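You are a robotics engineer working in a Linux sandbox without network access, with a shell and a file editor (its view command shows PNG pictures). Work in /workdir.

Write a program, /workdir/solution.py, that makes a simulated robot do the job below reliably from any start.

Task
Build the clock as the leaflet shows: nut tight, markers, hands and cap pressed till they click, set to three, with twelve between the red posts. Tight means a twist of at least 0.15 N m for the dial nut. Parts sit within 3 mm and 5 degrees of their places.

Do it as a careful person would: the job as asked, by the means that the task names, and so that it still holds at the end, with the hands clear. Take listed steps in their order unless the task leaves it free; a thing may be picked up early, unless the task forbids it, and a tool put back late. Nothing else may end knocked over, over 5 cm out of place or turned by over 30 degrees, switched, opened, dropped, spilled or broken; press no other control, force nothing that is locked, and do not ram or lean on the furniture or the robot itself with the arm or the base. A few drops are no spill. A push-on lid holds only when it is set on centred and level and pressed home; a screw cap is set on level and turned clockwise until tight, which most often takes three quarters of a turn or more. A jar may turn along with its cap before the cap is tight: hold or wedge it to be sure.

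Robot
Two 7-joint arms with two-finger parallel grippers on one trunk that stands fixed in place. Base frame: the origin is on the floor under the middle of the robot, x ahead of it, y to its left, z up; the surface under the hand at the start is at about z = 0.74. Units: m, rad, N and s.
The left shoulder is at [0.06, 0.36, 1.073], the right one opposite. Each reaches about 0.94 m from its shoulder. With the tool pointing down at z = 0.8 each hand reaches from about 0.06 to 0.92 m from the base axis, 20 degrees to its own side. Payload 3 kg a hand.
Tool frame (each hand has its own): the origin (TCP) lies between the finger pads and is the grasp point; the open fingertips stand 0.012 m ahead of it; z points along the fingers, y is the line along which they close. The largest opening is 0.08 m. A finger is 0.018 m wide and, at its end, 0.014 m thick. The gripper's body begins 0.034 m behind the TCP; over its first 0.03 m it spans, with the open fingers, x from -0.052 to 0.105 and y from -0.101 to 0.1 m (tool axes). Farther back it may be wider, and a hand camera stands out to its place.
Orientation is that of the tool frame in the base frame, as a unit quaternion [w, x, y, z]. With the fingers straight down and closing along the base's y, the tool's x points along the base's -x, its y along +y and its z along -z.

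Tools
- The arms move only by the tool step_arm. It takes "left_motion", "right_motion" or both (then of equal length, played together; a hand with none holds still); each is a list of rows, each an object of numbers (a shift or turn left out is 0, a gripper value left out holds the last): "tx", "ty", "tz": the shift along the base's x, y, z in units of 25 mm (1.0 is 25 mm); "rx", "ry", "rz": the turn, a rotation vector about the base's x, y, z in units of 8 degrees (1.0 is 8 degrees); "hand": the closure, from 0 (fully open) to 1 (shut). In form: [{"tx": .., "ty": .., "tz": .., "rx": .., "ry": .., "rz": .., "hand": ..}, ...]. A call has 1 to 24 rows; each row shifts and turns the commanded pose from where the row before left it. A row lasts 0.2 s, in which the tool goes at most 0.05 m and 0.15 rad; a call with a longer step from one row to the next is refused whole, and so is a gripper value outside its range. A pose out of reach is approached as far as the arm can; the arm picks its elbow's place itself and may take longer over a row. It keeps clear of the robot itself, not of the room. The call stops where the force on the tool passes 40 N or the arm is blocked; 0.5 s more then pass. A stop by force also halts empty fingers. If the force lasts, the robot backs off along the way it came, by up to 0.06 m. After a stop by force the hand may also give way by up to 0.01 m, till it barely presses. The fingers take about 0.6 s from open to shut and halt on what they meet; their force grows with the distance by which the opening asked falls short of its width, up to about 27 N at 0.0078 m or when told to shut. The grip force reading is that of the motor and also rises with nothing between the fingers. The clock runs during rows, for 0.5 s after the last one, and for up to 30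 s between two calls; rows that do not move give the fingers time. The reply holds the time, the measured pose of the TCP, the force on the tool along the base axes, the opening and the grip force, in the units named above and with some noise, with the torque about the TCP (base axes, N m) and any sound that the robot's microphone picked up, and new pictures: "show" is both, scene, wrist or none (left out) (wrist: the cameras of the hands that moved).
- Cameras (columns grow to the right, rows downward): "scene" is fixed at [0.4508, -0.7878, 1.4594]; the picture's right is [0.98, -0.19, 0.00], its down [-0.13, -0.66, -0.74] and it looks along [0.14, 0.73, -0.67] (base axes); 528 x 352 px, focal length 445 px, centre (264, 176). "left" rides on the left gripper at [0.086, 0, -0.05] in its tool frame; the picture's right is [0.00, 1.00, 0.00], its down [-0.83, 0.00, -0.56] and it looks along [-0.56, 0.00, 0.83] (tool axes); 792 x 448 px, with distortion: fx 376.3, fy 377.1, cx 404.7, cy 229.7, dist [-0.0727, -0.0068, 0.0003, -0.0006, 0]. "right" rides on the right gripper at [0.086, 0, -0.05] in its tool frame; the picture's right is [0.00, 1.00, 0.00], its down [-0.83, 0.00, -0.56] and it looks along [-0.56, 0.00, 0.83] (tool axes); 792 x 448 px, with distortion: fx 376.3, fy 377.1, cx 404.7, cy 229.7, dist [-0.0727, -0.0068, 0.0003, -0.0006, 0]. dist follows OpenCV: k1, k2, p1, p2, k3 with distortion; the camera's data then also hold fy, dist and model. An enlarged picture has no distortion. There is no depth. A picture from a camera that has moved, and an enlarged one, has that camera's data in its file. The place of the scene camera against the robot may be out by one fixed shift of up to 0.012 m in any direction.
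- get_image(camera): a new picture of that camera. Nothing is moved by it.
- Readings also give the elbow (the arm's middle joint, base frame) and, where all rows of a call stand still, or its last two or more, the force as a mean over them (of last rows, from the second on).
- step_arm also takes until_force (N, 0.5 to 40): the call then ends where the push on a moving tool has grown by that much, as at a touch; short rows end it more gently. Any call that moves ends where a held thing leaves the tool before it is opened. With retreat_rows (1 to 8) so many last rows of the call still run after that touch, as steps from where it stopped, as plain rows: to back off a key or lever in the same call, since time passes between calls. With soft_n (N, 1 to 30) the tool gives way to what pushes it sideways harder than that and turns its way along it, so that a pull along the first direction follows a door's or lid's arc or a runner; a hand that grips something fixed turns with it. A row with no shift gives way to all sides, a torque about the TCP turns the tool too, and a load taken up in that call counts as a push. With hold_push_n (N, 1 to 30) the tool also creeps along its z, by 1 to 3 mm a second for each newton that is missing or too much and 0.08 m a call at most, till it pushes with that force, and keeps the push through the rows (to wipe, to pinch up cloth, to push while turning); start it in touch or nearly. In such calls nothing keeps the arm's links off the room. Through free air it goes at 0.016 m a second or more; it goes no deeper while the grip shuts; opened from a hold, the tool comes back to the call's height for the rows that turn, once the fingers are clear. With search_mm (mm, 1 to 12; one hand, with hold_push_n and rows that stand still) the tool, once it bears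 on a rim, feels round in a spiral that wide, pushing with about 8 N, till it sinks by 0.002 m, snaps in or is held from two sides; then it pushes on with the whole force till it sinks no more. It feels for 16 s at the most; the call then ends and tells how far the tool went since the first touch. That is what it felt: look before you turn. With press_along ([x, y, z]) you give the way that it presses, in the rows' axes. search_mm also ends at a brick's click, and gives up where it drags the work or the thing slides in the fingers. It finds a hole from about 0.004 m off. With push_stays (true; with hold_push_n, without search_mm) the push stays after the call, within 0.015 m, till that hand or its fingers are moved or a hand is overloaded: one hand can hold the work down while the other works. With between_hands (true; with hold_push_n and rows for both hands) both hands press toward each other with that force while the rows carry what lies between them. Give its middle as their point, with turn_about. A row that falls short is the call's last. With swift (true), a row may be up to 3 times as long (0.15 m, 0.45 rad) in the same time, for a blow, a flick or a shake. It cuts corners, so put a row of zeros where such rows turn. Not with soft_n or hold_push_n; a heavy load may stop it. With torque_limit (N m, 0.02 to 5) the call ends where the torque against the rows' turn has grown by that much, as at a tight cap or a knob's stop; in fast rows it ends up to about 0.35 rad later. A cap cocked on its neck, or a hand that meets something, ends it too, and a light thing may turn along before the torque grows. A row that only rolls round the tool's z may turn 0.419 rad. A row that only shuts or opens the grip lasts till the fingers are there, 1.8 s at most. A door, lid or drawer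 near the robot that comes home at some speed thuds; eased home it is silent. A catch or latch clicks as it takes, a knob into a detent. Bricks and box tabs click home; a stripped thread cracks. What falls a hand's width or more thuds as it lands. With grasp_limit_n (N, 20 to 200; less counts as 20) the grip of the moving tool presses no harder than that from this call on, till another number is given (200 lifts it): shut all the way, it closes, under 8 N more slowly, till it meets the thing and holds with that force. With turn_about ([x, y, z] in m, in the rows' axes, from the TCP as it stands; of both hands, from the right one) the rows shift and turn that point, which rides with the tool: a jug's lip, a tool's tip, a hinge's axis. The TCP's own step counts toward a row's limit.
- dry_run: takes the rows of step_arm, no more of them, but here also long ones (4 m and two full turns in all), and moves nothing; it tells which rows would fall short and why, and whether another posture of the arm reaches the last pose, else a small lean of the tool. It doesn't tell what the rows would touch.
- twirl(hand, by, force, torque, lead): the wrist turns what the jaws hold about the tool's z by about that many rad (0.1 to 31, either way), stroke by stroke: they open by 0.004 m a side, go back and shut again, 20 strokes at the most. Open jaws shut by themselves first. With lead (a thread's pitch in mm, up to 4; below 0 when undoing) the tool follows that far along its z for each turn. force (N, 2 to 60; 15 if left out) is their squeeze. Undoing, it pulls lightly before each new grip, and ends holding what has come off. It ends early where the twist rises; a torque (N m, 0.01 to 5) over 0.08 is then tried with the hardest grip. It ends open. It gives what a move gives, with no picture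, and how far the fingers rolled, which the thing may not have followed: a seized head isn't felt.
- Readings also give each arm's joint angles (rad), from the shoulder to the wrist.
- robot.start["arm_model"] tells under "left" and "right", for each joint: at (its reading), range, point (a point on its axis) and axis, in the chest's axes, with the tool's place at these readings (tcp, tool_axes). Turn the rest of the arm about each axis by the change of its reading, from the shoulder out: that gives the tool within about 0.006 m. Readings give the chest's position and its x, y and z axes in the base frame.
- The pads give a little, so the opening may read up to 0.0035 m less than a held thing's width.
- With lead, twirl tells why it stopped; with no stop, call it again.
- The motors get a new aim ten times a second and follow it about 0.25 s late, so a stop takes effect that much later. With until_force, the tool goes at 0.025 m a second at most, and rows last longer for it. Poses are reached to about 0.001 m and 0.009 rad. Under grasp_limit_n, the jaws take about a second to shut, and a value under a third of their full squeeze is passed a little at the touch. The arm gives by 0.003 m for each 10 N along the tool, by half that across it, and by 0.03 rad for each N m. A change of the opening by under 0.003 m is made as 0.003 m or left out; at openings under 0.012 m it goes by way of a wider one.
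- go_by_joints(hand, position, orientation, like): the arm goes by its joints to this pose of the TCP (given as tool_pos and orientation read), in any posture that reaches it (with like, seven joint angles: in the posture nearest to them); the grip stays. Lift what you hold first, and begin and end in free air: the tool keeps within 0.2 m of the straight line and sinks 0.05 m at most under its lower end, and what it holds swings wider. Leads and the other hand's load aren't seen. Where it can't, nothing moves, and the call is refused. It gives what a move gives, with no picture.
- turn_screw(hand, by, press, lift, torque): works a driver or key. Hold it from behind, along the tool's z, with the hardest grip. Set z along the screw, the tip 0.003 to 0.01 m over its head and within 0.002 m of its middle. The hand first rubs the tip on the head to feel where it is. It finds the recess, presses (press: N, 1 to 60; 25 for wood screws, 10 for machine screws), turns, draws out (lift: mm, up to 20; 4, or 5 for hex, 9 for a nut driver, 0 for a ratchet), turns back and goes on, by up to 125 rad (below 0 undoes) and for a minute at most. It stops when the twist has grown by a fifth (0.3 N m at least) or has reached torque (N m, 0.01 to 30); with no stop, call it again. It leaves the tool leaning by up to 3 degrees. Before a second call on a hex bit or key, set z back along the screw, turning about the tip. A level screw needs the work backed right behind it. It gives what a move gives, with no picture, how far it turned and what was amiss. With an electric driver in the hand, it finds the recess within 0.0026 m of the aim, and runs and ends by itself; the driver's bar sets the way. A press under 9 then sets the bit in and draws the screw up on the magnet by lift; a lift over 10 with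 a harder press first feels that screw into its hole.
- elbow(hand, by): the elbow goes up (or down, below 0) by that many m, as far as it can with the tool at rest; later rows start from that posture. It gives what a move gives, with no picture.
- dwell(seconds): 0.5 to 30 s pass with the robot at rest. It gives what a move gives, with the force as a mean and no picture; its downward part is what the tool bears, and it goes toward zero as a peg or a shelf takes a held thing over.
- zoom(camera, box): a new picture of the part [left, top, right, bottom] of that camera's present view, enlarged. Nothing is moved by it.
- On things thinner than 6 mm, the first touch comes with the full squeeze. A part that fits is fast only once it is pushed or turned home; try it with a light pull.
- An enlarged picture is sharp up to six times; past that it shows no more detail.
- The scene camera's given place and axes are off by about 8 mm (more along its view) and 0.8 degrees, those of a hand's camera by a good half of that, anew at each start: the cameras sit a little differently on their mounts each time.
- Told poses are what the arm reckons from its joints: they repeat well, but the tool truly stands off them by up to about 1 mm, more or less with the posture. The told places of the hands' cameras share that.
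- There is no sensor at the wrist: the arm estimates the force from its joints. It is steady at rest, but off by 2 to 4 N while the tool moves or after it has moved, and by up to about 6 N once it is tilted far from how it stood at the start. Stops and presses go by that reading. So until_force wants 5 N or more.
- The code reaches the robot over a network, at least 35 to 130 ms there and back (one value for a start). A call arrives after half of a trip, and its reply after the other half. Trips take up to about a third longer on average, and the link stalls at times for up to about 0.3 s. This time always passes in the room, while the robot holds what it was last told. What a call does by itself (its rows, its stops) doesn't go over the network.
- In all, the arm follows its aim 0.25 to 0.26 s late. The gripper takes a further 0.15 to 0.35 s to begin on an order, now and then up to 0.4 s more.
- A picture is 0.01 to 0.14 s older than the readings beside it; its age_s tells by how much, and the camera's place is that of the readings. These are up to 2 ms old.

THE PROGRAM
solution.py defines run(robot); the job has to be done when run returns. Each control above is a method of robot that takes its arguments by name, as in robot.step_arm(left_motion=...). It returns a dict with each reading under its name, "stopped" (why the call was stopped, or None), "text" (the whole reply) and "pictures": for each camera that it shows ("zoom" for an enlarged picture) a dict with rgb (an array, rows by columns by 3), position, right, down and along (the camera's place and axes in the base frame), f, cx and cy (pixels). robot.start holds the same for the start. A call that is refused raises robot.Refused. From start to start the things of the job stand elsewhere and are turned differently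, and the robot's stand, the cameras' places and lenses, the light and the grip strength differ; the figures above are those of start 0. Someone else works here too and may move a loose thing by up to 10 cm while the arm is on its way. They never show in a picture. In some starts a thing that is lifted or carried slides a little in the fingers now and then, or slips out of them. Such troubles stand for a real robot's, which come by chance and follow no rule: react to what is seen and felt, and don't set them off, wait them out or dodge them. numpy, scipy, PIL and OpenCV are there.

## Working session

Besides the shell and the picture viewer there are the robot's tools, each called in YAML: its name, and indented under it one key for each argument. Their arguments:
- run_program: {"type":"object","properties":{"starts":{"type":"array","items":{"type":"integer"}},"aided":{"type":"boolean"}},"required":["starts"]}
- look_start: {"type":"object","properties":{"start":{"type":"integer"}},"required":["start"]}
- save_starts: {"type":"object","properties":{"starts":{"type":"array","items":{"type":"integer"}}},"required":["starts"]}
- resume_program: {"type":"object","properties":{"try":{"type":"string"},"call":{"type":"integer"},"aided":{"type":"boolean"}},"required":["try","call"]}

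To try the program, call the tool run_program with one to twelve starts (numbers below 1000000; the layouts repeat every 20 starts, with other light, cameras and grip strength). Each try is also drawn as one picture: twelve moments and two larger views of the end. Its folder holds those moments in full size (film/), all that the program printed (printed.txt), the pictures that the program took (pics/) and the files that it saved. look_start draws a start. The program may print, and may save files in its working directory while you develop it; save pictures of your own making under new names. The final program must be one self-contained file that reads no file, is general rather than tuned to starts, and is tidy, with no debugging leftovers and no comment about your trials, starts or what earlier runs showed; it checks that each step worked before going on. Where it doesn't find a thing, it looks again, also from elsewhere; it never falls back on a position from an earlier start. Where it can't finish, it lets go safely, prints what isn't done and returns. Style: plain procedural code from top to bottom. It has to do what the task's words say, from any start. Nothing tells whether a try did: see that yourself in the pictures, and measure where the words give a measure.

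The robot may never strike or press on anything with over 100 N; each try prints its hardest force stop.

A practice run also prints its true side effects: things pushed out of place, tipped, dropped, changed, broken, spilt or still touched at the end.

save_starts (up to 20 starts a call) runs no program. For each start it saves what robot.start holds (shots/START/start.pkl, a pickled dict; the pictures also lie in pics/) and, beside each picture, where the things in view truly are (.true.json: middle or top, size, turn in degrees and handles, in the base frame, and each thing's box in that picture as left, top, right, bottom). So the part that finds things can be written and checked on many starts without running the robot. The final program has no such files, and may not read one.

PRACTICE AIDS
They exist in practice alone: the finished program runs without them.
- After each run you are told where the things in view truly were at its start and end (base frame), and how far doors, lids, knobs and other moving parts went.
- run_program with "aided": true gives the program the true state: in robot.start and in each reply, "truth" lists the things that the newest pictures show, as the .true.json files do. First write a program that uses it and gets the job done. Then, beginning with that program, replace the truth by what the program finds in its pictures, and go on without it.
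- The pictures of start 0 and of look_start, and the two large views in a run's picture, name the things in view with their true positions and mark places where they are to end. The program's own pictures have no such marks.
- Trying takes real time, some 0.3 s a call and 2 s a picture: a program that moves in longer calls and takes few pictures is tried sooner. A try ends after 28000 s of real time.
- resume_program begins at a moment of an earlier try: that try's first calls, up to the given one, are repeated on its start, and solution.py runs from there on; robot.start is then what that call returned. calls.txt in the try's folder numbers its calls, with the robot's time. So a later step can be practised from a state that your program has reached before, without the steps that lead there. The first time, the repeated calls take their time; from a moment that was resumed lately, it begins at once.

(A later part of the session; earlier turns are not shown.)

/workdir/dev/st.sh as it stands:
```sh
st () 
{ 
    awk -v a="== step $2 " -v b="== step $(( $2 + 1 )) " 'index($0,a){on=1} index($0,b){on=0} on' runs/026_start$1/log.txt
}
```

```bash
cd /workdir && . dev/st.sh; st 27 3 | cut -c1-175 | awk '/^[^ ]|^   [a-z]|stopped|reach|heard/{if(p)print p; print; p=""; next}{p=$0}' | head -50
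```

```text
== step 3 rubber washer call 104 real 95 elbow y 0.36
  #110 t143 step_arm 3  l [606.8 213.4 793.8] F[-0. -2. -0.] w36.3 
   part rubber washer [606.33 213.34 760.51] 0.96
  #115 t148 step_arm 1{'hand': 0.7124999999999999}  l [607.  212.9 768.1] F[-1. -1.  2.] w23.5 
   grip [0.64 0.01 7.59] 0 False
  #116 t149 step_arm 3  l [606.5 212.9 774.2] F[-1. -1. -1.] w21.0 stopped in row 2 (left hand): the held thing left the tool; the commanded pose is now the measured one
TROUBLE rubber washer: the rubber washer slipped out of the fingers
  #123 t157 step_arm 1  l [ 549.1 -122.9  952.6] F[-0. -2.  1.] w26.9 
   cradle [ 569.42 -125.83  740.56] 4.2 0.75
  #127 t160 step_arm 1  l [ 569.7 -125.9  851.7] F[-1. -0. -0.] w26.9 
   shaft [-0.71  1.8  -0.07] 0.81
   sits [-0.01 -0.08  0.67] 0.0 0.21
  #133 t166 step_arm 1  l [ 568.6 -124.1  853.3] F[-0. -1.  0.] w26.9 
   shaft [ 0.7   0.92 -0.07] 0.8
   sits [0.02 0.   1.17] 0.0 0.15
  #153 t187 step_arm 1  l [675.2 264.2 870.3] F[-1. -2.  2.] w26.9 
   stray rubber washer [673.   263.   753.79] [658.7  272.86 742.7 ] 40 -136 0.19 True
  #165 t202 step_arm 1  l [677.4 138.3 870.4] F[-1. -0.  0.] w26.9 
   stray rubber washer [675.   137.   753.79] [668.97 141.82 748.1 ] 178 -175 0.14 False
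  #177 t218 step_arm 1  l [625.4   1.3 869.9] F[-1. -1.  1.] w26.9 
   stray rubber washer [623.     0.   753.79] [619.91  -1.89 776.73] 37 88 0.28 False
  #189 t232 step_arm 1  l [564.3  -5.3 870.5] F[-1. -0.  1.] w26.9 
   stray rubber washer [562.    -6.   753.79] [568.49  -9.38 776.2 ] 23 100 0.25 False
  #201 t247 step_arm 1  l [482.  -13.1 870.4] F[-0. -1.  0.] w26.9 
   stray rubber washer [480.   -14.   753.79] [471.81 -36.29 729.53] 25 105 0.31 False
  #206 t254 step_arm 2  l [701.7 465.9 961. ] F[ 0. -0. -1.] w26.9 
  #207 t256 go_by_joints 0 [ 0.19  0.43 -0.33  1.82 -0.17  0.89  0.25] l [701.2 464.4 958.7] F[ 1. -2. -0.] w26.9  stopped (left hand): the force on the tool passed its limit 
TROUBLE rubber washer: a turn was stopped: stopped (left hand): the force on the tool passed its limit at 40 N (the readings are from after the stop); the commanded pose is no
  #209 t260 step_arm 16  l [ 549.4 -121.1  952.1] F[-1. -1.  1.] w26.9 
   cradle [ 569.43 -125.86  740.55] 4.1 0.78
  #213 t264 step_arm 1  l [ 569.6 -125.5  851.4] F[-0. -2. -1.] w26.9 
   shaft [-0.82  2.   -0.05] 0.75
   sits [-0.03 -0.04 -1.77] 0.0 0.17
  #219 t270 step_arm 1  l [ 569.  -123.7  852.3] F[0. 0. 0.] w26.9 
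   shaft [ 0.72  1.   -0.07] 0.81
   sits [-0.    0.03 -1.71] 0.0 0.22
  #233 t282 step_arm 3  l [606.3 213.3 794. ] F[-1.  0.  2.] w35.8 
   part rubber washer [606.54 213.46 760.22] 0.98
  #238 t288 step_arm 1{'hand': 0.7124999999999999}  l [607.  213.5 767.5] F[-0. -1.  1.] w24.3 
   grip [0.46 0.   7.28] 0 False
  #242 t293 step_arm 1  l [ 570.1 -123.9  858.8] F[-0.  0.  0.] w24.3 
   held -0.13 [0.4  0.12 7.3 ] 0.66
  #245 t296 step_arm 7  l [ 570.3 -122.6  858.1] F[ 0. -1.  0.] w24.3 
   held -0.11 [0.34 0.14 7.32] 0.63
   shaft [ 0.27 -1.15 -0.01] 0.88
  #250 t306 step_arm 9 {'until_force': 6.0} l [ 570.2 -124.5  801.3] F[-1.  0.  4.] w25.4 
   down [ 0.26 -0.35 -1.57]
  #253 t309 step_arm 1  l [ 569.5 -123.2  850.6] F[-0.  0.  0.] w35.4 
   shaft [-0.88  0.37 -0.05] 0.81
   sits [0.15 0.06 0.05] 0.0 0.72
```

```bash
cd /workdir && . dev/st.sh; st 27 6 | cut -c1-330 | awk '/^[^ ]|^   [a-z]|stopped|reach|heard|twirl/{print}' | head -32; echo; st 32 6 | cut -c1-200 | awk '/^[^ ]|^   [a-z]|stopped|reach|heard/{print}' | cut -c1-130| head -24
```

```text
== step 6 dial nut call 391 real 331 elbow y 0.36
   part dial nut [615.25 117.78 757.94] 0.88
   grip [ 0.26 -0.    4.56] 0 False
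   held 0.29 [0.41 0.36 4.57] 0.69
   held 0.17 [0.49 0.36 4.59] 0.79
   shaft [1.35 0.21 0.1 ] 0.86
  #413 t506 step_arm 24 {'until_force': 6.0} l [ 570.5 -124.8  821.9] F[-1. -0.  2.] w22.2  stopped in row 21 (left hand): the force on the tool changed by as much as was asked; the commanded pose now lies on the row's line, as far along as the tool got
   down [-0.42 -0.78  4.96]
  #414 t569 twirl 0 {'by': 31, 'force': 15, 'torque': 0.24, 'lead': 1.0} l [ 569.1 -124.3  821.6] F[-1. -1.  0.] w35.0  fingers rolled: 20.246 strokes: 7
  #415 t628 twirl 0 {'by': 31, 'force': 15, 'torque': 0.24, 'lead': 1.0} l [ 569.3 -124.7  821.3] F[-1. -0.  0.] w35.0  fingers rolled: 15.708 strokes: 6
  #416 t717 twirl 0 {'by': 31, 'force': 15, 'torque': 0.24, 'lead': 1.0} l [ 569.5 -120.3  821.1] F[-0. -1. -0.] w34.6  fingers rolled: 11.589 strokes: 9
  #417 t760 twirl 0 {'by': 31, 'force': 15, 'torque': 0.24, 'lead': 1.0} l [ 566.2 -119.   820.8] F[-1. -0. -0.] w34.2  fingers rolled: 2.112 strokes: 5 stopped: the twist at the wrist rose to the torque asked for
   twist -14.7 False
  #422 t805 twirl 0 {'by': 31, 'force': 15, 'torque': 0.24, 'lead': 1.0} l [ 567.9 -119.8  824.2] F[-2. -0. -1.] w3.8  fingers rolled: 2.88 strokes: 4 stopped: the grip shut on nothing
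   twist -14.9 False
  #426 t868 twirl 0 {'by': 31, 'force': 15, 'torque': 0.24, 'lead': 1.0} l [ 566.1 -119.6  827.8] F[-1. -0. -1.] w10.6  fingers rolled: 16.93 strokes: 6
TROUBLE dial nut: the dial nut does not come tight
   cradle [ 565.37 -120.31  740.22] 3.6 0.74
   dial [ 0.14  0.68 -0.64] 1.0
   shaft [-0.67 -0.25 -0.02] 0.78
   sits [-0.03  0.04 -2.06] 0.0 0.39
   dial [1.09 0.55 0.17] 1.0
   shaft [-0.05  1.11  0.01] 0.75
   sits [-0.02  0.   -1.75] 0.0 0.4
   dial [-0.38 -1.44  0.05] 1.0
   shaft [ 2.05 -0.22  0.  ] 0.7
   sits [-0.16  0.03 -2.06] 0.0 0.76
  #457 t957 twirl 0 {'by': 31, 'force': 15, 'torque': 0.24, 'lead': 1.0} l [ 566.3 -120.4  815.2] F[-0. -1. -0.] w34.4  fingers rolled: 8.378 strokes: 7 stopped: the twist at the wrist rose to the torque asked for
  #459 t959 step_arm 5 {'torque_limit': 0.24} l [ 566.5 -120.   815.3] F[-0. -1.  1.] w21.4  stopped in row 2 (left hand): the torque grew by the amount asked; the commanded pose is now the measured one
   twist -1.0 True
   dial [-1.98  0.42 -0.05] 1.0
   shaft [ 2.01 -0.23  0.01] 0.73

== step 6 dial nut call 247 real 235 elbow y 0.36
   part dial nut [606.9   90.56 758.77] 0.82
   stray dial nut [ 548.7  -166.04  805.64] [ 557.63 -172.42  792.66] 74 131 0.14 True
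  #317 t406 step_arm 6  l [662.7 -93.5 926.6] F[-1. -2. -2.] w33.6 left hand out of reach, approached as far as the arm can: row 6
   stray dial nut [663.02 -85.24 805.64] [654.38 -77.25 791.88] 90 -77 0.16 False
   stray dial nut [ 517.75 -160.03  805.64] [ 511.77 -177.14  796.79] 104 6 0.43 True
   stray dial nut [ 672.48 -153.15  805.64] [ 687.96 -163.51  785.7 ] 62 -171 0.14 False
   stray dial nut [ 650.13 -188.39  805.64] [ 640.51 -173.39  800.1 ] 105 15 0.27 True
   stray dial nut [663.88 -45.7  805.64] [649.13 -39.15 802.97] 95 -33 0.3 True
   stray dial nut [662.16 -23.35 805.64] [649.9  -25.34 828.88] 92 -75 0.18 True
   stray dial nut [ 468.   -167.    758.23] [ 463.79 -166.26  761.87] 92 -103 0.23 False
   stray dial nut [607.    92.   758.23] [607.55  91.16 753.14] 3 -24 0.81 True
   stray dial nut [ 571.02 -195.19  805.64] [ 576.36 -192.43  806.9 ] 88 100 0.08 False
   stray dial nut [503.98 -80.88 805.64] [502.93 -93.71 788.03] 93 6 0.45 True
   stray dial nut [ 516.87 -182.3   805.64] [ 500.96 -172.88  823.81] 91 6 0.42 False
   stray dial nut [526.32 -39.63 805.64] [511.29 -42.18 795.54] 73 96 0.35 True
   stray dial nut [303.    86.   758.23] [292.96  93.01 780.44] 70 -180 0.42 False
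   stray dial nut [249.    50.   758.23] [233.41  48.69 780.55] 75 32 0.09 False
   stray dial nut [304.   140.   758.23] [299.32 127.56 758.57] 76 -178 0.17 False
   stray dial nut [353.   287.   758.23] [366.63 276.21 736.16] 110 0 0.28 False
  #474 t646 step_arm 4  l [303.7 250.6 880.1] F[ 2.  1. -0.] w33.6 the left forearm leant on something, up to 49 N hardest press o
TROUBLE dial nut: a move was stopped: stopped in row 4 (left hand): the arm was blocked (forearm on something outside); the comman
   cradle [ 590.53 -117.89  740.36] -83.8 0.84
   dial [-0.41 -1.16  0.89] 0.95
```

```bash
cd /workdir/dev; ls; wc -l p[0-9]*.py; cat p1_base.py p2_vision.py
```

```text
ba.py
build.sh
collect.py
data.py
ed.py
geo.py
hook.py
l.sh
lib0.py
m.py
mont.py
p1_base.py
p2_vision.py
p3_find.py
p4_handle.py
p5_movement.py
p6_parts.py
p6b_mount.py
p7_panel.py
p9_run.py
s.sh
st.sh
t1.py
t10.py
t11.py
t12.py
t13.py
t14.py
t2.py
t3.py
t4.py
t5.py
t6.py
t7.py
t8.py
t9.py
th.py
util.py
  385 p1_base.py
  308 p2_vision.py
  204 p3_find.py
  181 p4_handle.py
  136 p5_movement.py
  292 p6_parts.py
  290 p6b_mount.py
  176 p7_panel.py
   45 p9_run.py
 2017 total
"""Builds the poured clock: movement, rubber washer, panel, brass washer, nut, markers, hands, cap."""
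from functools import partial
from types import SimpleNamespace

import cv2
import numpy as np
from scipy.ndimage import gaussian_filter1d, maximum_filter
from scipy.optimize import least_squares
from scipy.spatial.transform import Rotation

MM = 0.001
DEG = np.pi / 180
UP = np.array([0.0, 0.0, 1.0])
HANDS = ("left", "right")

# The robot. A tool pose is (x, y, z, yaw, lean about x, lean about y); yaw 0 has the camera toward the robot.
SIDE = {"left": 1, "right": -1}
TOOL_DOWN = np.diag([-1.0, 1.0, -1.0])
FULL_OPENING = 80 * MM
FINGERTIP = 12 * MM
TABLE_Z = 0.74

# The kit. Heights are above the table unless a name says otherwise.
BOARD = 9 * MM
CASE_HALF, CASE_HEIGHT = 27.5 * MM, 16.5 * MM
SHAFT = ((4 * MM, 36.8 * MM), (2.35 * MM, 46 * MM), (1.35 * MM, 60 * MM))  # radius, top above the case's foot
HANGER = (46.5 * MM, 8.5 * MM, 2 * MM)  # reach from the shaft, half width, height above the case's foot
POCKET_FLOOR, POCKET_TOP, SEAT, GUIDE_TOP = 34.5 * MM, 39.6 * MM, 54 * MM, 63.5 * MM
POST = (74.2 * MM, 101 * MM)
PANEL_HALF, PANEL_THICKNESS, PANEL_ON_BLOCK = 90 * MM, 6 * MM, 55 * MM
HOLE_CIRCLE = 73 * MM
NUT_PITCH, NUT_TWIST = 1 * MM, 0.24  # the twist in N m, with a margin over the 0.15 asked for
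HOLE_RADIUS = {"large marker": 3.85 * MM, "small marker": 2.62 * MM, "shaft": 4.5 * MM}
SEATS = {"rubber washer": CASE_HEIGHT, "brass washer": 26.3 * MM, "dial nut": 28.3 * MM,  # above the case's foot
         "hour hand": 39.6 * MM, "minute hand": 48.2 * MM, "cap": 56.2 * MM}


def round_part(radius, height, top, grip, tint, bore=0.0, bevel=0.0, dome=0.0, pin=(0, 0), blade=()):
    """Sizes in millimetres. top is the height of its top where it is laid out, grip how far the fingertips reach below that."""
    return SimpleNamespace(radius=radius * MM, height=height * MM, top=top * MM, grip=grip * MM, tint=tint,
                           bore=bore * MM, bevel=bevel * MM, dome=dome * MM, pin_radius=pin[0] * MM,
                           pin=pin[1] * MM, blade=np.array(blade) * MM)


PARTS = {
    "rubber washer": round_part(13, 4, 20, 4.5, "dark", bore=4.4),
    "brass washer": round_part(11, 2, 18, 3.2, "gold", bore=4.4),
    "dial nut": round_part(11.4, 9, 18, 7.8, "grey", bore=4.3, bevel=0.75),
    "large marker": round_part(8, 9, 28, 7.8, "gold", bevel=0.8, pin=(3.7, 5)),
    "small marker": round_part(6, 9, 28, 7.8, "dark", bevel=0.8, pin=(2.45, 5)),
    "hour hand": round_part(7, 8, 17, 6.8, "gold", bore=2.6, blade=((12, 3.8), (33, 6.5), (46, 0.3))),
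    "minute hand": round_part(7, 8, 17, 6.8, "gold", bore=1.6, blade=((12, 3), (48, 4.5), (66, 0.3))),
    "cap": round_part(6, 9, 18, 7.5, "red", dome=3),
}

W = SimpleNamespace()  # the robot and what is known so far


class Trouble(Exception):
    """A step did not go as planned."""


# ---------------------------------------------------------------- frames

def frame(position=(0, 0, 0), rotation=np.eye(3)):
    result = np.eye(4)
    result[:3, :3], result[:3, 3] = rotation, position
    return result


def turn(vector):
    return Rotation.from_rotvec(vector).as_matrix()


def turn_vector(rotation):
    return Rotation.from_matrix(rotation).as_rotvec()


def upright(position, yaw=0.0):
    return frame(position, turn(yaw * UP))


def nudge(x):
    """The frame for three shifts and a rotation vector."""
    return frame(x[:3], turn(x[3:6]))


def place(pose, points):
    return np.asarray(points, float) @ pose[:3, :3].T + pose[:3, 3]


def inverse(pose):
    return np.linalg.inv(pose)


def heading(angle):
    return np.stack([np.cos(angle), np.sin(angle), np.zeros_like(angle)], -1)


def bearing(vector):
    return np.arctan2(vector[1], vector[0])


def lean_of(pose):
    return np.arccos(np.clip(pose[2, 2], -1, 1))


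def tipped(pose, vector, pivot):
    """A pose turned by a rotation vector about one of its own points."""
    point = place(pose, pivot)
    return frame(point, turn(vector)) @ frame(-point) @ pose


def wrap(angle, period=2 * np.pi):
    return (angle + period / 2) % period - period / 2


def unit(vectors):
    return vectors / np.linalg.norm(vectors, axis=-1, keepdims=True)


def apart(a, b):
    """Level distance between two points."""
    return float(np.hypot(a[0] - b[0], a[1] - b[1]))


def tool_frame(pose):
    return frame(pose[:3], turn([pose[4], pose[5], 0]) @ turn(pose[3] * UP) @ TOOL_DOWN)


def tool_pose(tool, near_yaw):
    """The inverse of tool_frame, with the yaw that lies nearest to near_yaw."""
    axis = np.cross(UP, -tool[:3, 2])
    lean = axis / np.sinc(np.arccos(np.clip(-tool[2, 2], -1, 1)) / np.pi)
    yaw = bearing((turn(-lean) @ tool[:3, :3] @ TOOL_DOWN)[:, 0])
    return np.r_[tool[:3, 3], near_yaw + wrap(yaw - near_yaw), lean[:2]]


def pose_at(position, yaw=0.0, pitch=0.0):
    """A tool pose; a pitch above zero makes the camera look more steeply down."""
    return np.r_[position, yaw, pitch * heading(yaw + np.pi / 2)[:2]]


def raised(pose, by):
    return pose + np.r_[0, 0, by, 0, 0, 0]


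# ---------------------------------------------------------------- moving

def listen(reply):
    W.clicks += any(word in line for line in reply["text"].splitlines() if line.startswith("heard")
                    for word in ("snap", "click"))
    return reply


def note(reply):
    """Keeps a reply, and notices in it when a held thing is gone."""
    before, W.reply, W.settled = W.reply, listen(reply), False
    if W.held is not None:
        hand, name = W.held.hand, W.held.name
        if opening(hand) < W.held.opening - W.held.give or "left the tool" in (reply["stopped"] or ""):
            W.held, W.lost = None, (before[hand + "_tool_pos"] + reading(hand, "tool_pos")) / 2
            raise Trouble(f"the {name} slipped out of the fingers")
    return reply


def reading(hand, name):
    return np.array(W.reply[f"{hand}_{name}"])


def tool_now(hand):
    w, x, y, z = reading(hand, "orientation")
    return frame(reading(hand, "tool_pos"), Rotation.from_quat([x, y, z, w]).as_matrix())


def pose_now(hand):
    return tool_pose(tool_now(hand), W.aim[hand][3])


def opening(hand):
    return float(reading(hand, "grip_width"))


def row(shift=np.zeros(3), spin=np.zeros(3)):
    values = np.r_[np.asarray(shift) / (25 * MM), np.asarray(spin) / (8 * DEG)]
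    return dict(zip(("tx", "ty", "tz", "rx", "ry", "rz"), map(float, values)))


def play(paths, **options):
    """Runs the hands through lists of tool poses, one row each. Returns why it was stopped, or None."""
    count = len(next(iter(paths.values())))
    for first in range(0, count, 24):
        motions = {}
        for hand, path in paths.items():
            tools = [tool_frame(pose) for pose in [W.aim[hand], *path[first:first + 24]]]
            motions[hand + "_motion"] = [row(b[:3, 3] - a[:3, 3], turn_vector(b[:3, :3] @ a[:3, :3].T))
                                         for a, b in zip(tools, tools[1:])]
        stopped = note(W.robot.step_arm(**motions, **options))["stopped"]
        for hand, path in paths.items():
            done = path[first:first + 24]
            W.aim[hand] = np.array(done[len(done) // 2 if stopped else -1])
            if stopped:
                W.aim[hand] = pose_now(hand)
        if stopped:
            return stopped
    return None


def lines(goals, speed):
    """Straight paths from the present aims to the goals, all with the same number of rows."""
    steps = 1
    for hand, goal in goals.items():
        change = goal - W.aim[hand]
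        steps = max(steps, np.linalg.norm(change[:3]) / (0.2 * speed),
                    (abs(change[3]) + np.linalg.norm(change[4:])) / 0.14)
    return {hand: list(np.linspace(W.aim[hand], goal, int(np.ceil(steps)) + 1)[1:]) for hand, goal in goals.items()}


def move_hands(goals, speed=0.2):
    """A move through free air. The arm lands up to half a millimetre off its aim, so the aim is averaged."""
    stopped = play(lines(goals, speed))
    if stopped:
        raise Trouble(f"a move was stopped: {stopped}")
    for hand, goal in goals.items():
        error = pose_now(hand) - goal
        if np.linalg.norm(error[:3]) > 6 * MM:
            W.aim[hand] = goal + error
            raise Trouble(f"the {hand} hand fell short of its goal")
        W.aim[hand] = goal + 0.3 * error


def move(hand, goal, speed=0.2):
    move_hands({hand: goal}, speed)


def lift(hand, by, speed=0.1):
    """Straight up from a touch or a press, after which the aim is no longer known."""
    play(lines({hand: raised(W.aim[hand], by)}, speed))
    W.aim[hand] = pose_now(hand)


def set_jaws(hand, width):
    """A stop by force halts the fingers, so the order is then given again."""
    closure = float(np.clip(1 - width / FULL_OPENING, 0, 1))
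    for _ in range(3):
        if not note(W.robot.step_arm(**{hand + "_motion": [{"hand": closure}]}))["stopped"]:
            return
        W.aim[hand] = pose_now(hand)


def rest(seconds=0.5):
    note(W.robot.dwell(seconds=seconds))
    W.settled = True


def shoulder(hand):
    return np.array([0.06, 0.36 * SIDE[hand], 1.073])


def azimuth(hand, pose):
    return bearing(pose[:3] - shoulder(hand))


def follow_wrist(hand):
    """Takes up the tool's pose after the arm has gone its own way."""
    W.aim[hand][3] = SIDE[hand] * reading(hand, "joint angles")[6] + azimuth(hand, W.aim[hand])
    W.aim[hand] = pose_now(hand)


def spare_reach(hand, pose):
    """How much farther the arm could stretch at this tool pose."""
    axis = tool_frame(pose)[:3, 2]
    offset = pose[:3] - 0.207 * axis - shoulder(hand)
    along = offset @ axis
    return 0.719 - np.hypot(along, np.linalg.norm(offset - along * axis) - 0.088)


def spare_roll(hand, pose):
    """How far the last wrist joint stays from its stops at this tool pose."""
    roll = SIDE[hand] * (pose[3] - azimuth(hand, pose))
    return min(119 * DEG - roll, roll + 209 * DEG)


# ---------------------------------------------------------------- cameras

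def told_camera(picture):
    axes = np.array([picture["right"], picture["down"], picture["along"]]).T
    return frame(picture["position"], Rotation.from_matrix(axes).as_matrix())


def project(view, points):
    seen = (np.asarray(points) - view.camera[:3, 3]) @ view.camera[:3, :3]
    return seen[..., :2] / np.maximum(seen[..., 2:], 1e-3) * view.f + view.centre


def on_level(view, pixels, z):
    """Where the rays through these pixels meet the height z."""
    slopes = (np.asarray(pixels) - view.centre) / view.f
    rays = np.concatenate([slopes, np.ones_like(slopes[..., :1])], -1) @ view.camera[:3, :3].T
    return view.camera[:3, 3] + rays * (z - view.camera[2, 3]) / rays[..., 2:]


def hide(view, corners):
    """Marks the part of a view that a convex body with these corners covers."""
    hull = cv2.convexHull(np.clip(project(view, corners), -2e4, 2e4).astype(np.int32))
    cv2.fillConvexPoly(view.clear, hull, 0)


def make_view(hand, picture, rgb, f, centre, clear):
    """A picture with its calibrated camera, the tool's frame at that moment and the fingers masked."""
    tool = frame(reading(hand, "tool_pos"), (told_camera(picture) @ inverse(W.told_mount[hand]))[:3, :3])
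    view = SimpleNamespace(hand=hand, shade=np.log(rgb.astype(np.float32) + 16), clear=clear, fields={},
                           f=f, centre=np.array(centre), tool=tool, camera=tool @ W.mount[hand])
    half, margin = opening(hand) / 2, W.mount_doubt[hand]
    for side in (-1, 1):
        for sections in (((0.012, 0, 0.014), (-0.006, 0, 0.014)), ((-0.006, 0.005, 0.014), (-0.03, 0.013, 0.03))):
            hide(view, place(tool, [(x * (0.0095 + margin), side * (half + y), z + margin) for x in (-1, 1)
                                    for z, inner, outer in sections for y in (inner - margin / 4, outer + margin)]))
    return view


def enlarge(hand, box):
    if not W.settled:
        rest()
    return listen(W.robot.zoom(camera=hand, box=[float(edge) for edge in box]))["pictures"]["zoom"]


def close_view(hand, points, margin):
    """An enlarged picture that holds these points with a margin around them."""
    lens = W.lens[hand]
    seen = place(inverse(tool_now(hand) @ W.mount[hand]), np.atleast_2d(points))
    slopes = seen[:, :2] / seen[:, 2:]
    square = (slopes ** 2).sum(1, keepdims=True).clip(0, 2)
    pixels = slopes * (1 + lens.k1 * square + lens.k2 * square ** 2) * lens.f + lens.centre
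    spread = margin * lens.f / seen[:, 2:] * np.sqrt(1 + square)
    low, high = (pixels - spread).min(0), (pixels + spread).max(0)
    size = lens.size * np.clip(((high - low) / lens.size).max(), 1 / 6, 1)
    corner = np.clip((low + high - size) / 2, 0, lens.size - size)
    picture = enlarge(hand, np.r_[corner, corner + size])
    rgb = picture["rgb"]
    centre = (picture["cx"] - 0.5, picture["cy"] - 0.5)
    return make_view(hand, picture, rgb, picture["f"], centre, np.ones(rgb.shape[:2], np.uint8))


def wide_view(hand):
    """The camera's whole field at twice its resolution, blended from four enlarged pictures."""
    lens = W.lens[hand]
    f, size, centre = 2 * lens.f, tuple(int(n) for n in 2.1 * lens.size), 2.1 * lens.centre
    total, weights = np.zeros((size[1], size[0], 3), np.float32), np.zeros(size[::-1], np.float32)
    for corner in np.array([(0, 0), (0.46, 0), (0, 0.46), (0.46, 0.46)]):
        picture = enlarge(hand, np.r_[corner * lens.size, (corner + 0.54) * lens.size])
        scale = f / picture["f"]
        warp = np.c_[scale * np.eye(2), centre - scale * np.array([picture["cx"] - 0.5, picture["cy"] - 0.5])]
        inside = np.pad(np.ones(np.array(picture["rgb"].shape[:2]) - 4, np.uint8), 2)
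        weight = cv2.warpAffine(cv2.distanceTransform(inside, cv2.DIST_L1, 3), warp, size)
        tile = cv2.warpAffine(picture["rgb"], warp, size).astype(np.float32)
        shared = (weight > 1) & (weights > 1)
        if shared.any():
            tile *= (total[shared] / weights[shared, None]).sum(0) / tile[shared].sum(0)
        total += tile * weight[..., None]
        weights += weight
    rgb = total / np.maximum(weights, 1e-6)[..., None]
    return make_view(hand, picture, rgb, f, centre, (weights > 1).astype(np.uint8))


def viewpoint(hand, target, distance, yaw=0.0, pitch=0.0):
    """The tool pose that has the target in the middle of the hand's picture."""
    pose = pose_at(np.zeros(3), yaw, pitch)
    pose[:3] = target - place(tool_frame(pose) @ W.mount[hand], [0, 0, distance])
    return pose
< truncated lines 420-439 >
...ach followed by the edge's direction.

def ring(radius, z, count=48, centre=(0, 0)):
    angles = (np.arange(count) + 0.5) * 2 * np.pi / count
    return np.c_[radius * heading(angles) + [centre[0], centre[1], z], heading(angles + np.pi / 2)]


def segment(a, b, count=8):
    a, b = np.array(a, float), np.array(b, float)
    return np.c_[np.linspace(a, b, count + 2)[1:-1], np.tile(unit(b - a), (count, 1))]


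def carried(pose, edges):
    return np.c_[place(pose, edges[:, :3]), edges[:, 3:] @ pose[:3, :3].T]


def facing(edges, eye):
    """Which points of an anticlockwise level edge have their outer side toward the eye."""
    return (np.cross(edges[:, 3:], UP) * (eye - edges[:, :3])).sum(1) > 0


def flanks(radius, low, high, eye, count=6):
    """The two straight edges of an upright cylinder."""
    distance = np.hypot(eye[0], eye[1])
    if distance < 2 * radius or distance * (high - low) < 1.2 * MM * np.linalg.norm(eye):
        return np.zeros((0, 6))
    feet = radius * heading(bearing(eye) + np.array([-1, 1]) * np.arccos(radius / distance))
    return np.vstack([segment(foot + low * UP, foot + high * UP, count) for foot in feet])


def rounded_rim(part, eye):
    """Where a part's bevelled or domed top stands against the background."""
    curve = (part.radius ** 2 + part.dome ** 2) / (2 * part.dome) if part.dome else part.bevel
    least = np.arccos(part.radius / curve) if part.dome else 0.0
    edges = ring(1, 0)
    slopes = np.arctan(-(edges[:, :3] @ eye) / (eye[2] + 1e-9))
    normals = np.maximum(slopes, least)[:, None]
    edges[:, :3] *= part.radius + curve * (np.cos(normals) - np.cos(least))
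    edges[:, 2:3] = part.dome + curve * (np.sin(normals) - 1)
    return edges[slopes > 0]


def round_outline(part, eye):
    """A disc, ring, marker, cap or hub with the middle of its top at the origin, seen from any side."""
    above, below = eye[2] > 0, eye[2] < -part.height
    foot = ring(part.radius, -part.height)
    edges = [foot[facing(foot, eye) != below]]
    if part.bore and above:
        edges += [ring(part.bore, 0, 32), ring(part.radius - part.bevel, 0)]
    else:
        edges += [flanks(part.radius, -part.height, -part.bevel, eye), rounded_rim(part, eye)]
    if part.bore and below:
        edges += [ring(part.bore, -part.height, 32)]
    if part.pin:
        end = -part.height - part.pin
        tip = ring(part.pin_radius - MM, end, 12)
        pin = np.vstack([flanks(part.pin_radius, end + MM, -part.height, eye, 4), tip[facing(tip, eye) != (eye[2] < end)]])
        crossings = pin[:, :3] + (eye - pin[:, :3]) * ((part.height + pin[:, 2]) / (pin[:, 2] - eye[2]))[:, None]
        edges.append(pin[below | (np.hypot(*crossings[:, :2].T) > part.radius + 0.5 * MM)])
    for a, b in zip(part.blade, part.blade[1:]):
        for side in (-1, 1):
            z = 0.8 * MM - part.height
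            edges.append(segment((a[0], side * a[1], z), (b[0], side * b[1], z), 12))
    return np.vstack(edges)


def box_silhouette(half, low, high, eye, count, rounding=0.0):
    """The level edges of a square box that stand against the background."""
    edges = []
    for angle in np.arange(4) * np.pi / 2:
        slant = np.arctan2(eye @ heading(angle) - half, eye[2] - high)
        x = half - rounding * (1 - np.cos(slant))
        z = (low + rounding if slant > 0 else high - rounding) - rounding * np.sin(slant)
        edges.append(carried(upright((0, 0, 0), angle), segment((x, -0.9 * half, z), (x, 0.9 * half, z), count)))
    return np.vstack(edges)


def shaft_outline(eye, above=0.0):
    """The movement's bush, tube and spindle above a height, with the origin in the middle of the case's foot."""
    edges, low = [], max(above, CASE_HEIGHT)
    for radius, high in SHAFT:
        if high > low + 2 * MM:
            rim = ring(radius, high, 16)
            edges += [flanks(radius, low + 0.5 * MM, high - MM, eye, 10)]
            edges += [rim[facing(rim, eye) != (high == SHAFT[-1][1])]]
            low = high
    if above >= SEATS["cap"]:
        edges.append(ring(PARTS["minute hand"].radius, above, 32))
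    return np.vstack(edges)


def case_outline(eye):
    return np.vstack([box_silhouette(CASE_HALF, 0, CASE_HEIGHT, eye, 14, 3.2 * MM), shaft_outline(eye)])


def movement_outline(eye):
    edges = [case_outline(eye)]
    reach, half, z = HANGER
    if eye[0] > -0.6 * eye[2]:
        edges += [segment((reach, -half, z), (reach, half, z))]
        edges += [segment((reach - 10 * MM, y, z), (reach, y, z), 5) for y in (-half, half)]
    return np.vstack(edges)


def hole_places():
    """The twelve marker holes in the panel's frame."""
    return HOLE_CIRCLE * heading(np.arange(12) * np.pi / 6)


def hole_kind(hour):
    return "small marker" if hour % 3 else "large marker"


def hole_outline(kind, eye):
    return ring(HOLE_RADIUS[kind], 0, 24)


def panel_outline(eye):
    edges = [ring(HOLE_RADIUS[hole_kind(hour)], 0, 12, centre) for hour, centre in enumerate(hole_places())]
    edges.append(ring(HOLE_RADIUS["shaft"], 0, 12))
    edges.append(box_silhouette(PANEL_HALF, -PANEL_THICKNESS, 0, eye, 20))
    return np.vstack(edges)


def dial_outline(eye):
    """The panel's edges, its empty holes and the markers in the others."""
    edges = [box_silhouette(PANEL_HALF, -PANEL_THICKNESS, 0, eye, 20)]
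    for hour, centre in enumerate(hole_places()):
        part = PARTS[hole_kind(hour)]
        top = centre + part.height * UP
        edges.append(carried(frame(top), round_outline(part, eye - top))[::3] if hour in W.filled
                     else ring(HOLE_RADIUS[hole_kind(hour)], 0, 20, centre))
    return np.vstack(edges)


def cradle_outline(eye):
    """The tops of the posts' guides and of the pocket's walls; the red posts stand toward +x."""
    edges = []
    for angle in np.arange(4) * np.pi / 2:
        side = []
        for y in (-1, 1):
            side += [segment((x, y * POST[0], GUIDE_TOP), (x, y * 91 * MM, GUIDE_TOP), 6) for x in (93.8 * MM, POST[1])]
            if not W.panel_seated:
                side += [segment((x, y * 12 * MM, POCKET_TOP), (x, y * 28 * MM, POCKET_TOP), 5) for x in (30.4 * MM, 36 * MM)]
                side += [segment((POST[0], y * POST[0], SEAT), (POST[0], y * 88 * MM, SEAT), 4)]
        if W.panel_seated:
            side += [segment(*[(PANEL_HALF, y, SEAT + PANEL_THICKNESS) for y in (-POST[0], POST[0])], 16)]
        edges.append(carried(upright((0, 0, 0), angle), np.vstack(side)))
    return np.vstack(edges)


# ---------------------------------------------------------------- matching outlines to pictures

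def lookup(image, pixels, outside=0):
    """An image's values at these pixels, without interpolation."""
    x, y = np.rint(pixels[..., 0]).astype(int), np.rint(pixels[..., 1]).astype(int)
    inside = (x >= 0) & (y >= 0) & (x < image.shape[1]) & (y < image.shape[0])
    values = image[y.clip(0, image.shape[0] - 1), x.clip(0, image.shape[1] - 1)]
    return np.where(inside.reshape(inside.shape + (1,) * (image.ndim - 2)), values, outside)


def edge_field(shade, clear):
    """At each pixel a complex number: its size tells how surely there is an edge, its angle twice the normal's."""
    smooth = cv2.GaussianBlur(shade, (0, 0), 0.8)
    gx, gy = (cv2.Sobel(smooth, -1, *order) / 8 for order in ((1, 0), (0, 1)))
    field = ((gx * gx - gy * gy).sum(2) + 2j * (gx * gy).sum(2)) / ((gx * gx + gy * gy).sum(2) + 0.004)
    return field * cv2.erode(clear, np.ones((5, 5), np.uint8))


def pixels_per_metre(view, point):
    return view.f / max((point - view.camera[:3, 3]) @ view.camera[:3, 2], 0.02)


def traced(view, outline, pose):
    """An outline's points in the room, their pixels and the edge's normals in the picture."""
    edges = carried(pose, outline(place(inverse(pose), view.camera[:3, 3])))
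    pixels = project(view, edges[:, :3])
    along = project(view, edges[:, :3] + 0.1 * MM * edges[:, 3:]) - pixels
    return edges[:, :3], pixels, unit(along[:, ::-1] * [1, -1] + 1e-12)


def search(views, outline, poses, span, step, axes=np.eye(3)[:2]):
    """Tries each pose on a grid of shifts along two axes. Returns the best pose and its score, at most 1."""
    ticks = np.arange(-span, span + step / 2, step)
    grid = np.stack(np.meshgrid(ticks, ticks), -1).reshape(-1, 2)
    best, best_score = poses[0], -1.0
    for pose in poses:
        scores, seen, count = np.zeros(len(grid)), np.zeros(len(grid)), 0
        for view in views:
            shrink = max(1, int(0.8 * step * pixels_per_metre(view, pose[:3, 3]) + 0.5))
            if shrink not in view.fields:
                height, width = np.array(view.clear.shape) // shrink
                shade = view.shade[:height * shrink, :width * shrink].reshape(height, shrink, width, shrink, 3)
                clear = view.clear[shrink // 2::shrink, shrink // 2::shrink][:height, :width]
                view.fields[shrink] = edge_field(shade.mean((1, 3)), np.ascontiguousarray(clear))
            points, pixels, normals = traced(view, outline, pose)
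            rates = np.stack([(project(view, points + MM * axis) - pixels) / MM for axis in axes])
            moved = (pixels + np.tensordot(grid, rates, 1) + 0.5) / shrink - 0.5
            field = lookup(view.fields[shrink], moved)
            scores += (field * (normals[:, 0] - 1j * normals[:, 1]) ** 2).real.sum(1)
            seen += (field != 0).sum(1)
            count += len(points)
        scores /= np.maximum(seen, 0.5 * count)
        if scores.max() > best_score:
            best, best_score = frame(grid[scores.argmax()] @ axes) @ pose, scores.max()
    return best, best_score


def nearby_edges(view, pixels, normals, reach):
    """For each pixel: how far along its normal the best edge lies, how sure it is, and whether it is in view."""
    blur = max(0.7, reach / 6)
    step = blur / 2
    offsets = np.arange(-np.ceil(reach / step) - 6, np.ceil(reach / step) + 7) * step
    across = pixels[:, None] + offsets[:, None] * normals[:, None]
    profile = 0
    for sideways in np.array([-2, -1, 0, 1, 2]) * max(1, blur / 2):
        spots = (across + sideways * normals[:, None, ::-1] * [1, -1]).astype(np.float32)
        profile += np.exp(cv2.remap(view.shade, spots[..., 0], spots[..., 1], cv2.INTER_LINEAR, None, cv2.BORDER_REPLICATE))
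    profile /= profile.mean(1, keepdims=True)
    slope = np.linalg.norm(gaussian_filter1d(profile, 2, axis=1, order=1, mode="nearest"), axis=2) * 6
    before, at, after = slope[:, 4:-6], slope[:, 5:-5], slope[:, 6:-4]
    sure = at ** 2 / (at ** 2 + 0.15 ** 2) * ((at >= before) & (at > after))
    rows, best = np.arange(len(pixels)), (sure * np.sqrt(at) * np.exp(-(offsets[5:-5] / reach) ** 2)).argmax(1)
    before, at, after = before[rows, best], at[rows, best], after[rows, best]
    found = offsets[5:-5][best] + step * np.clip(0.5 * (after - before) / (2 * at - before - after + 1e-9), -1, 1)
    return found, sure[rows, best], lookup(view.clear, across[:, 4:-4]).all(1)


def doubts(level=0.0, height=0.0, yaw=0.0, lean=0.0, ray=np.zeros(3), axes=np.eye(3)):
    """Rows of a shift and a turn by which a pose may well be off; ray is one more shift."""
    rows = np.diag([level, level, height, lean, lean, yaw]) @ np.kron(np.eye(2), axes.T)
    return np.vstack([rows, np.r_[ray, 0, 0, 0]])


def along_ray(view, point, length):
    return length * unit(point - view.camera[:3, 3])


def fit(views, outline, pose, doubt, reach=MM, in_view=0.5):
    """Fits an outline to the pictures' edges. Returns the pose and the share of the outline that was seen."""
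    fitted, x = pose, np.zeros(len(doubt))
    for narrowing in (1, 1, 0.5, 0.5, 0.3, 0.3):
        rows, misses, sures, count = [], [], [], 0
        for view in views:
            window = max(2.0, narrowing * reach * pixels_per_metre(view, fitted[:3, 3]))
            points, pixels, normals = traced(view, outline, fitted)
            found, sure, seen = nearby_edges(view, pixels, normals, window)
            shifts = doubt[:, None, :3] + np.cross(doubt[:, None, 3:], points - fitted[:3, 3])
            rates = ((project(view, points + 0.01 * shifts) - pixels) * normals).sum(2).T / 0.01
            tolerance = max(0.7, window / 4)
            rows.append(rates[seen] / tolerance)
            misses.append(found[seen] / tolerance)
            sures.append(sure[seen])
            count += len(points)
        rows, misses, sures = np.vstack(rows), np.concatenate(misses), np.concatenate(sures)
        change = np.zeros(len(doubt))
        for _ in range(6):
            weights = 0.3 * sures / (1 + (misses - rows @ change) ** 2) ** 2
            change = np.linalg.solve(rows.T * weights @ rows + np.eye(len(doubt)), rows.T * weights @ misses - x)
        x += change
        shift, spin = (x @ doubt).reshape(2, 3)
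        fitted = frame(pose[:3, 3] + shift, turn(spin) @ pose[:3, :3])
    matched = (sures > 0.3) & (np.abs(misses - rows @ change) < 1.8)
    return fitted, matched.sum() / max(len(matched), in_view * count)


def colour(view, points):
    """The median colour at these points: brightness, red over green and green over blue, as logarithms."""
    pixels = project(view, points)
    shades = lookup(view.shade, pixels)[lookup(view.clear, pixels) > 0]
    if len(shades) == 0:
        return np.full(3, np.nan)
    return np.median(np.c_[shades.mean(1), shades[:, 0] - shades[:, 1], shades[:, 1] - shades[:, 2]], 0)


def plan_view(view, z, step):
    """The picture as seen from above if all lay at the height z: the points, their shades and which are seen."""
    x, y = np.meshgrid(np.arange(0.2, 0.95, step), np.arange(-0.75, 0.6, step), indexing="ij")
    points = np.stack([x, y, np.full_like(x, z)], -1)
    pixels = project(view, points).astype(np.float32)
    clear = lookup(view.clear, pixels).astype(np.uint8)
    rows, columns = (np.flatnonzero(clear.any(axis)) for axis in (1, 0))
    window = np.s_[rows[0]:rows[-1] + 1, columns[0]:columns[-1] + 1]
    shade = cv2.remap(view.shade, pixels[window][..., 0], pixels[window][..., 1], cv2.INTER_LINEAR)
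    return points[window], shade, np.ascontiguousarray(clear[window])


def peaks(points, scores, least, spacing):
    """The points at a score map's local maxima above a least score, best first."""
    found = (scores == maximum_filter(scores, spacing)) & (scores > least)
    return points[found][np.argsort(-scores[found])]


def circles(view, z, radius, least=0.3):
    """The middles of level circles of this radius at the height z."""
    step = 0.7 * MM
    points, shade, clear = plan_view(view, z, step)
    field = edge_field(shade, clear)
    ticks = np.arange(-int(radius / step) - 3, int(radius / step) + 4)
    spots = ticks[None] + 1j * ticks[:, None]
    weights = np.exp(-0.5 * (np.abs(spots) - radius / step) ** 2 / 0.6)
    kernel = weights * np.exp(2j * np.angle(spots)) / weights.sum()
    scores = sum(cv2.filter2D(np.float32(part(field)), -1, np.float32(part(kernel))) for part in (np.real, np.imag))
    return peaks(points, scores, least, 11)
```

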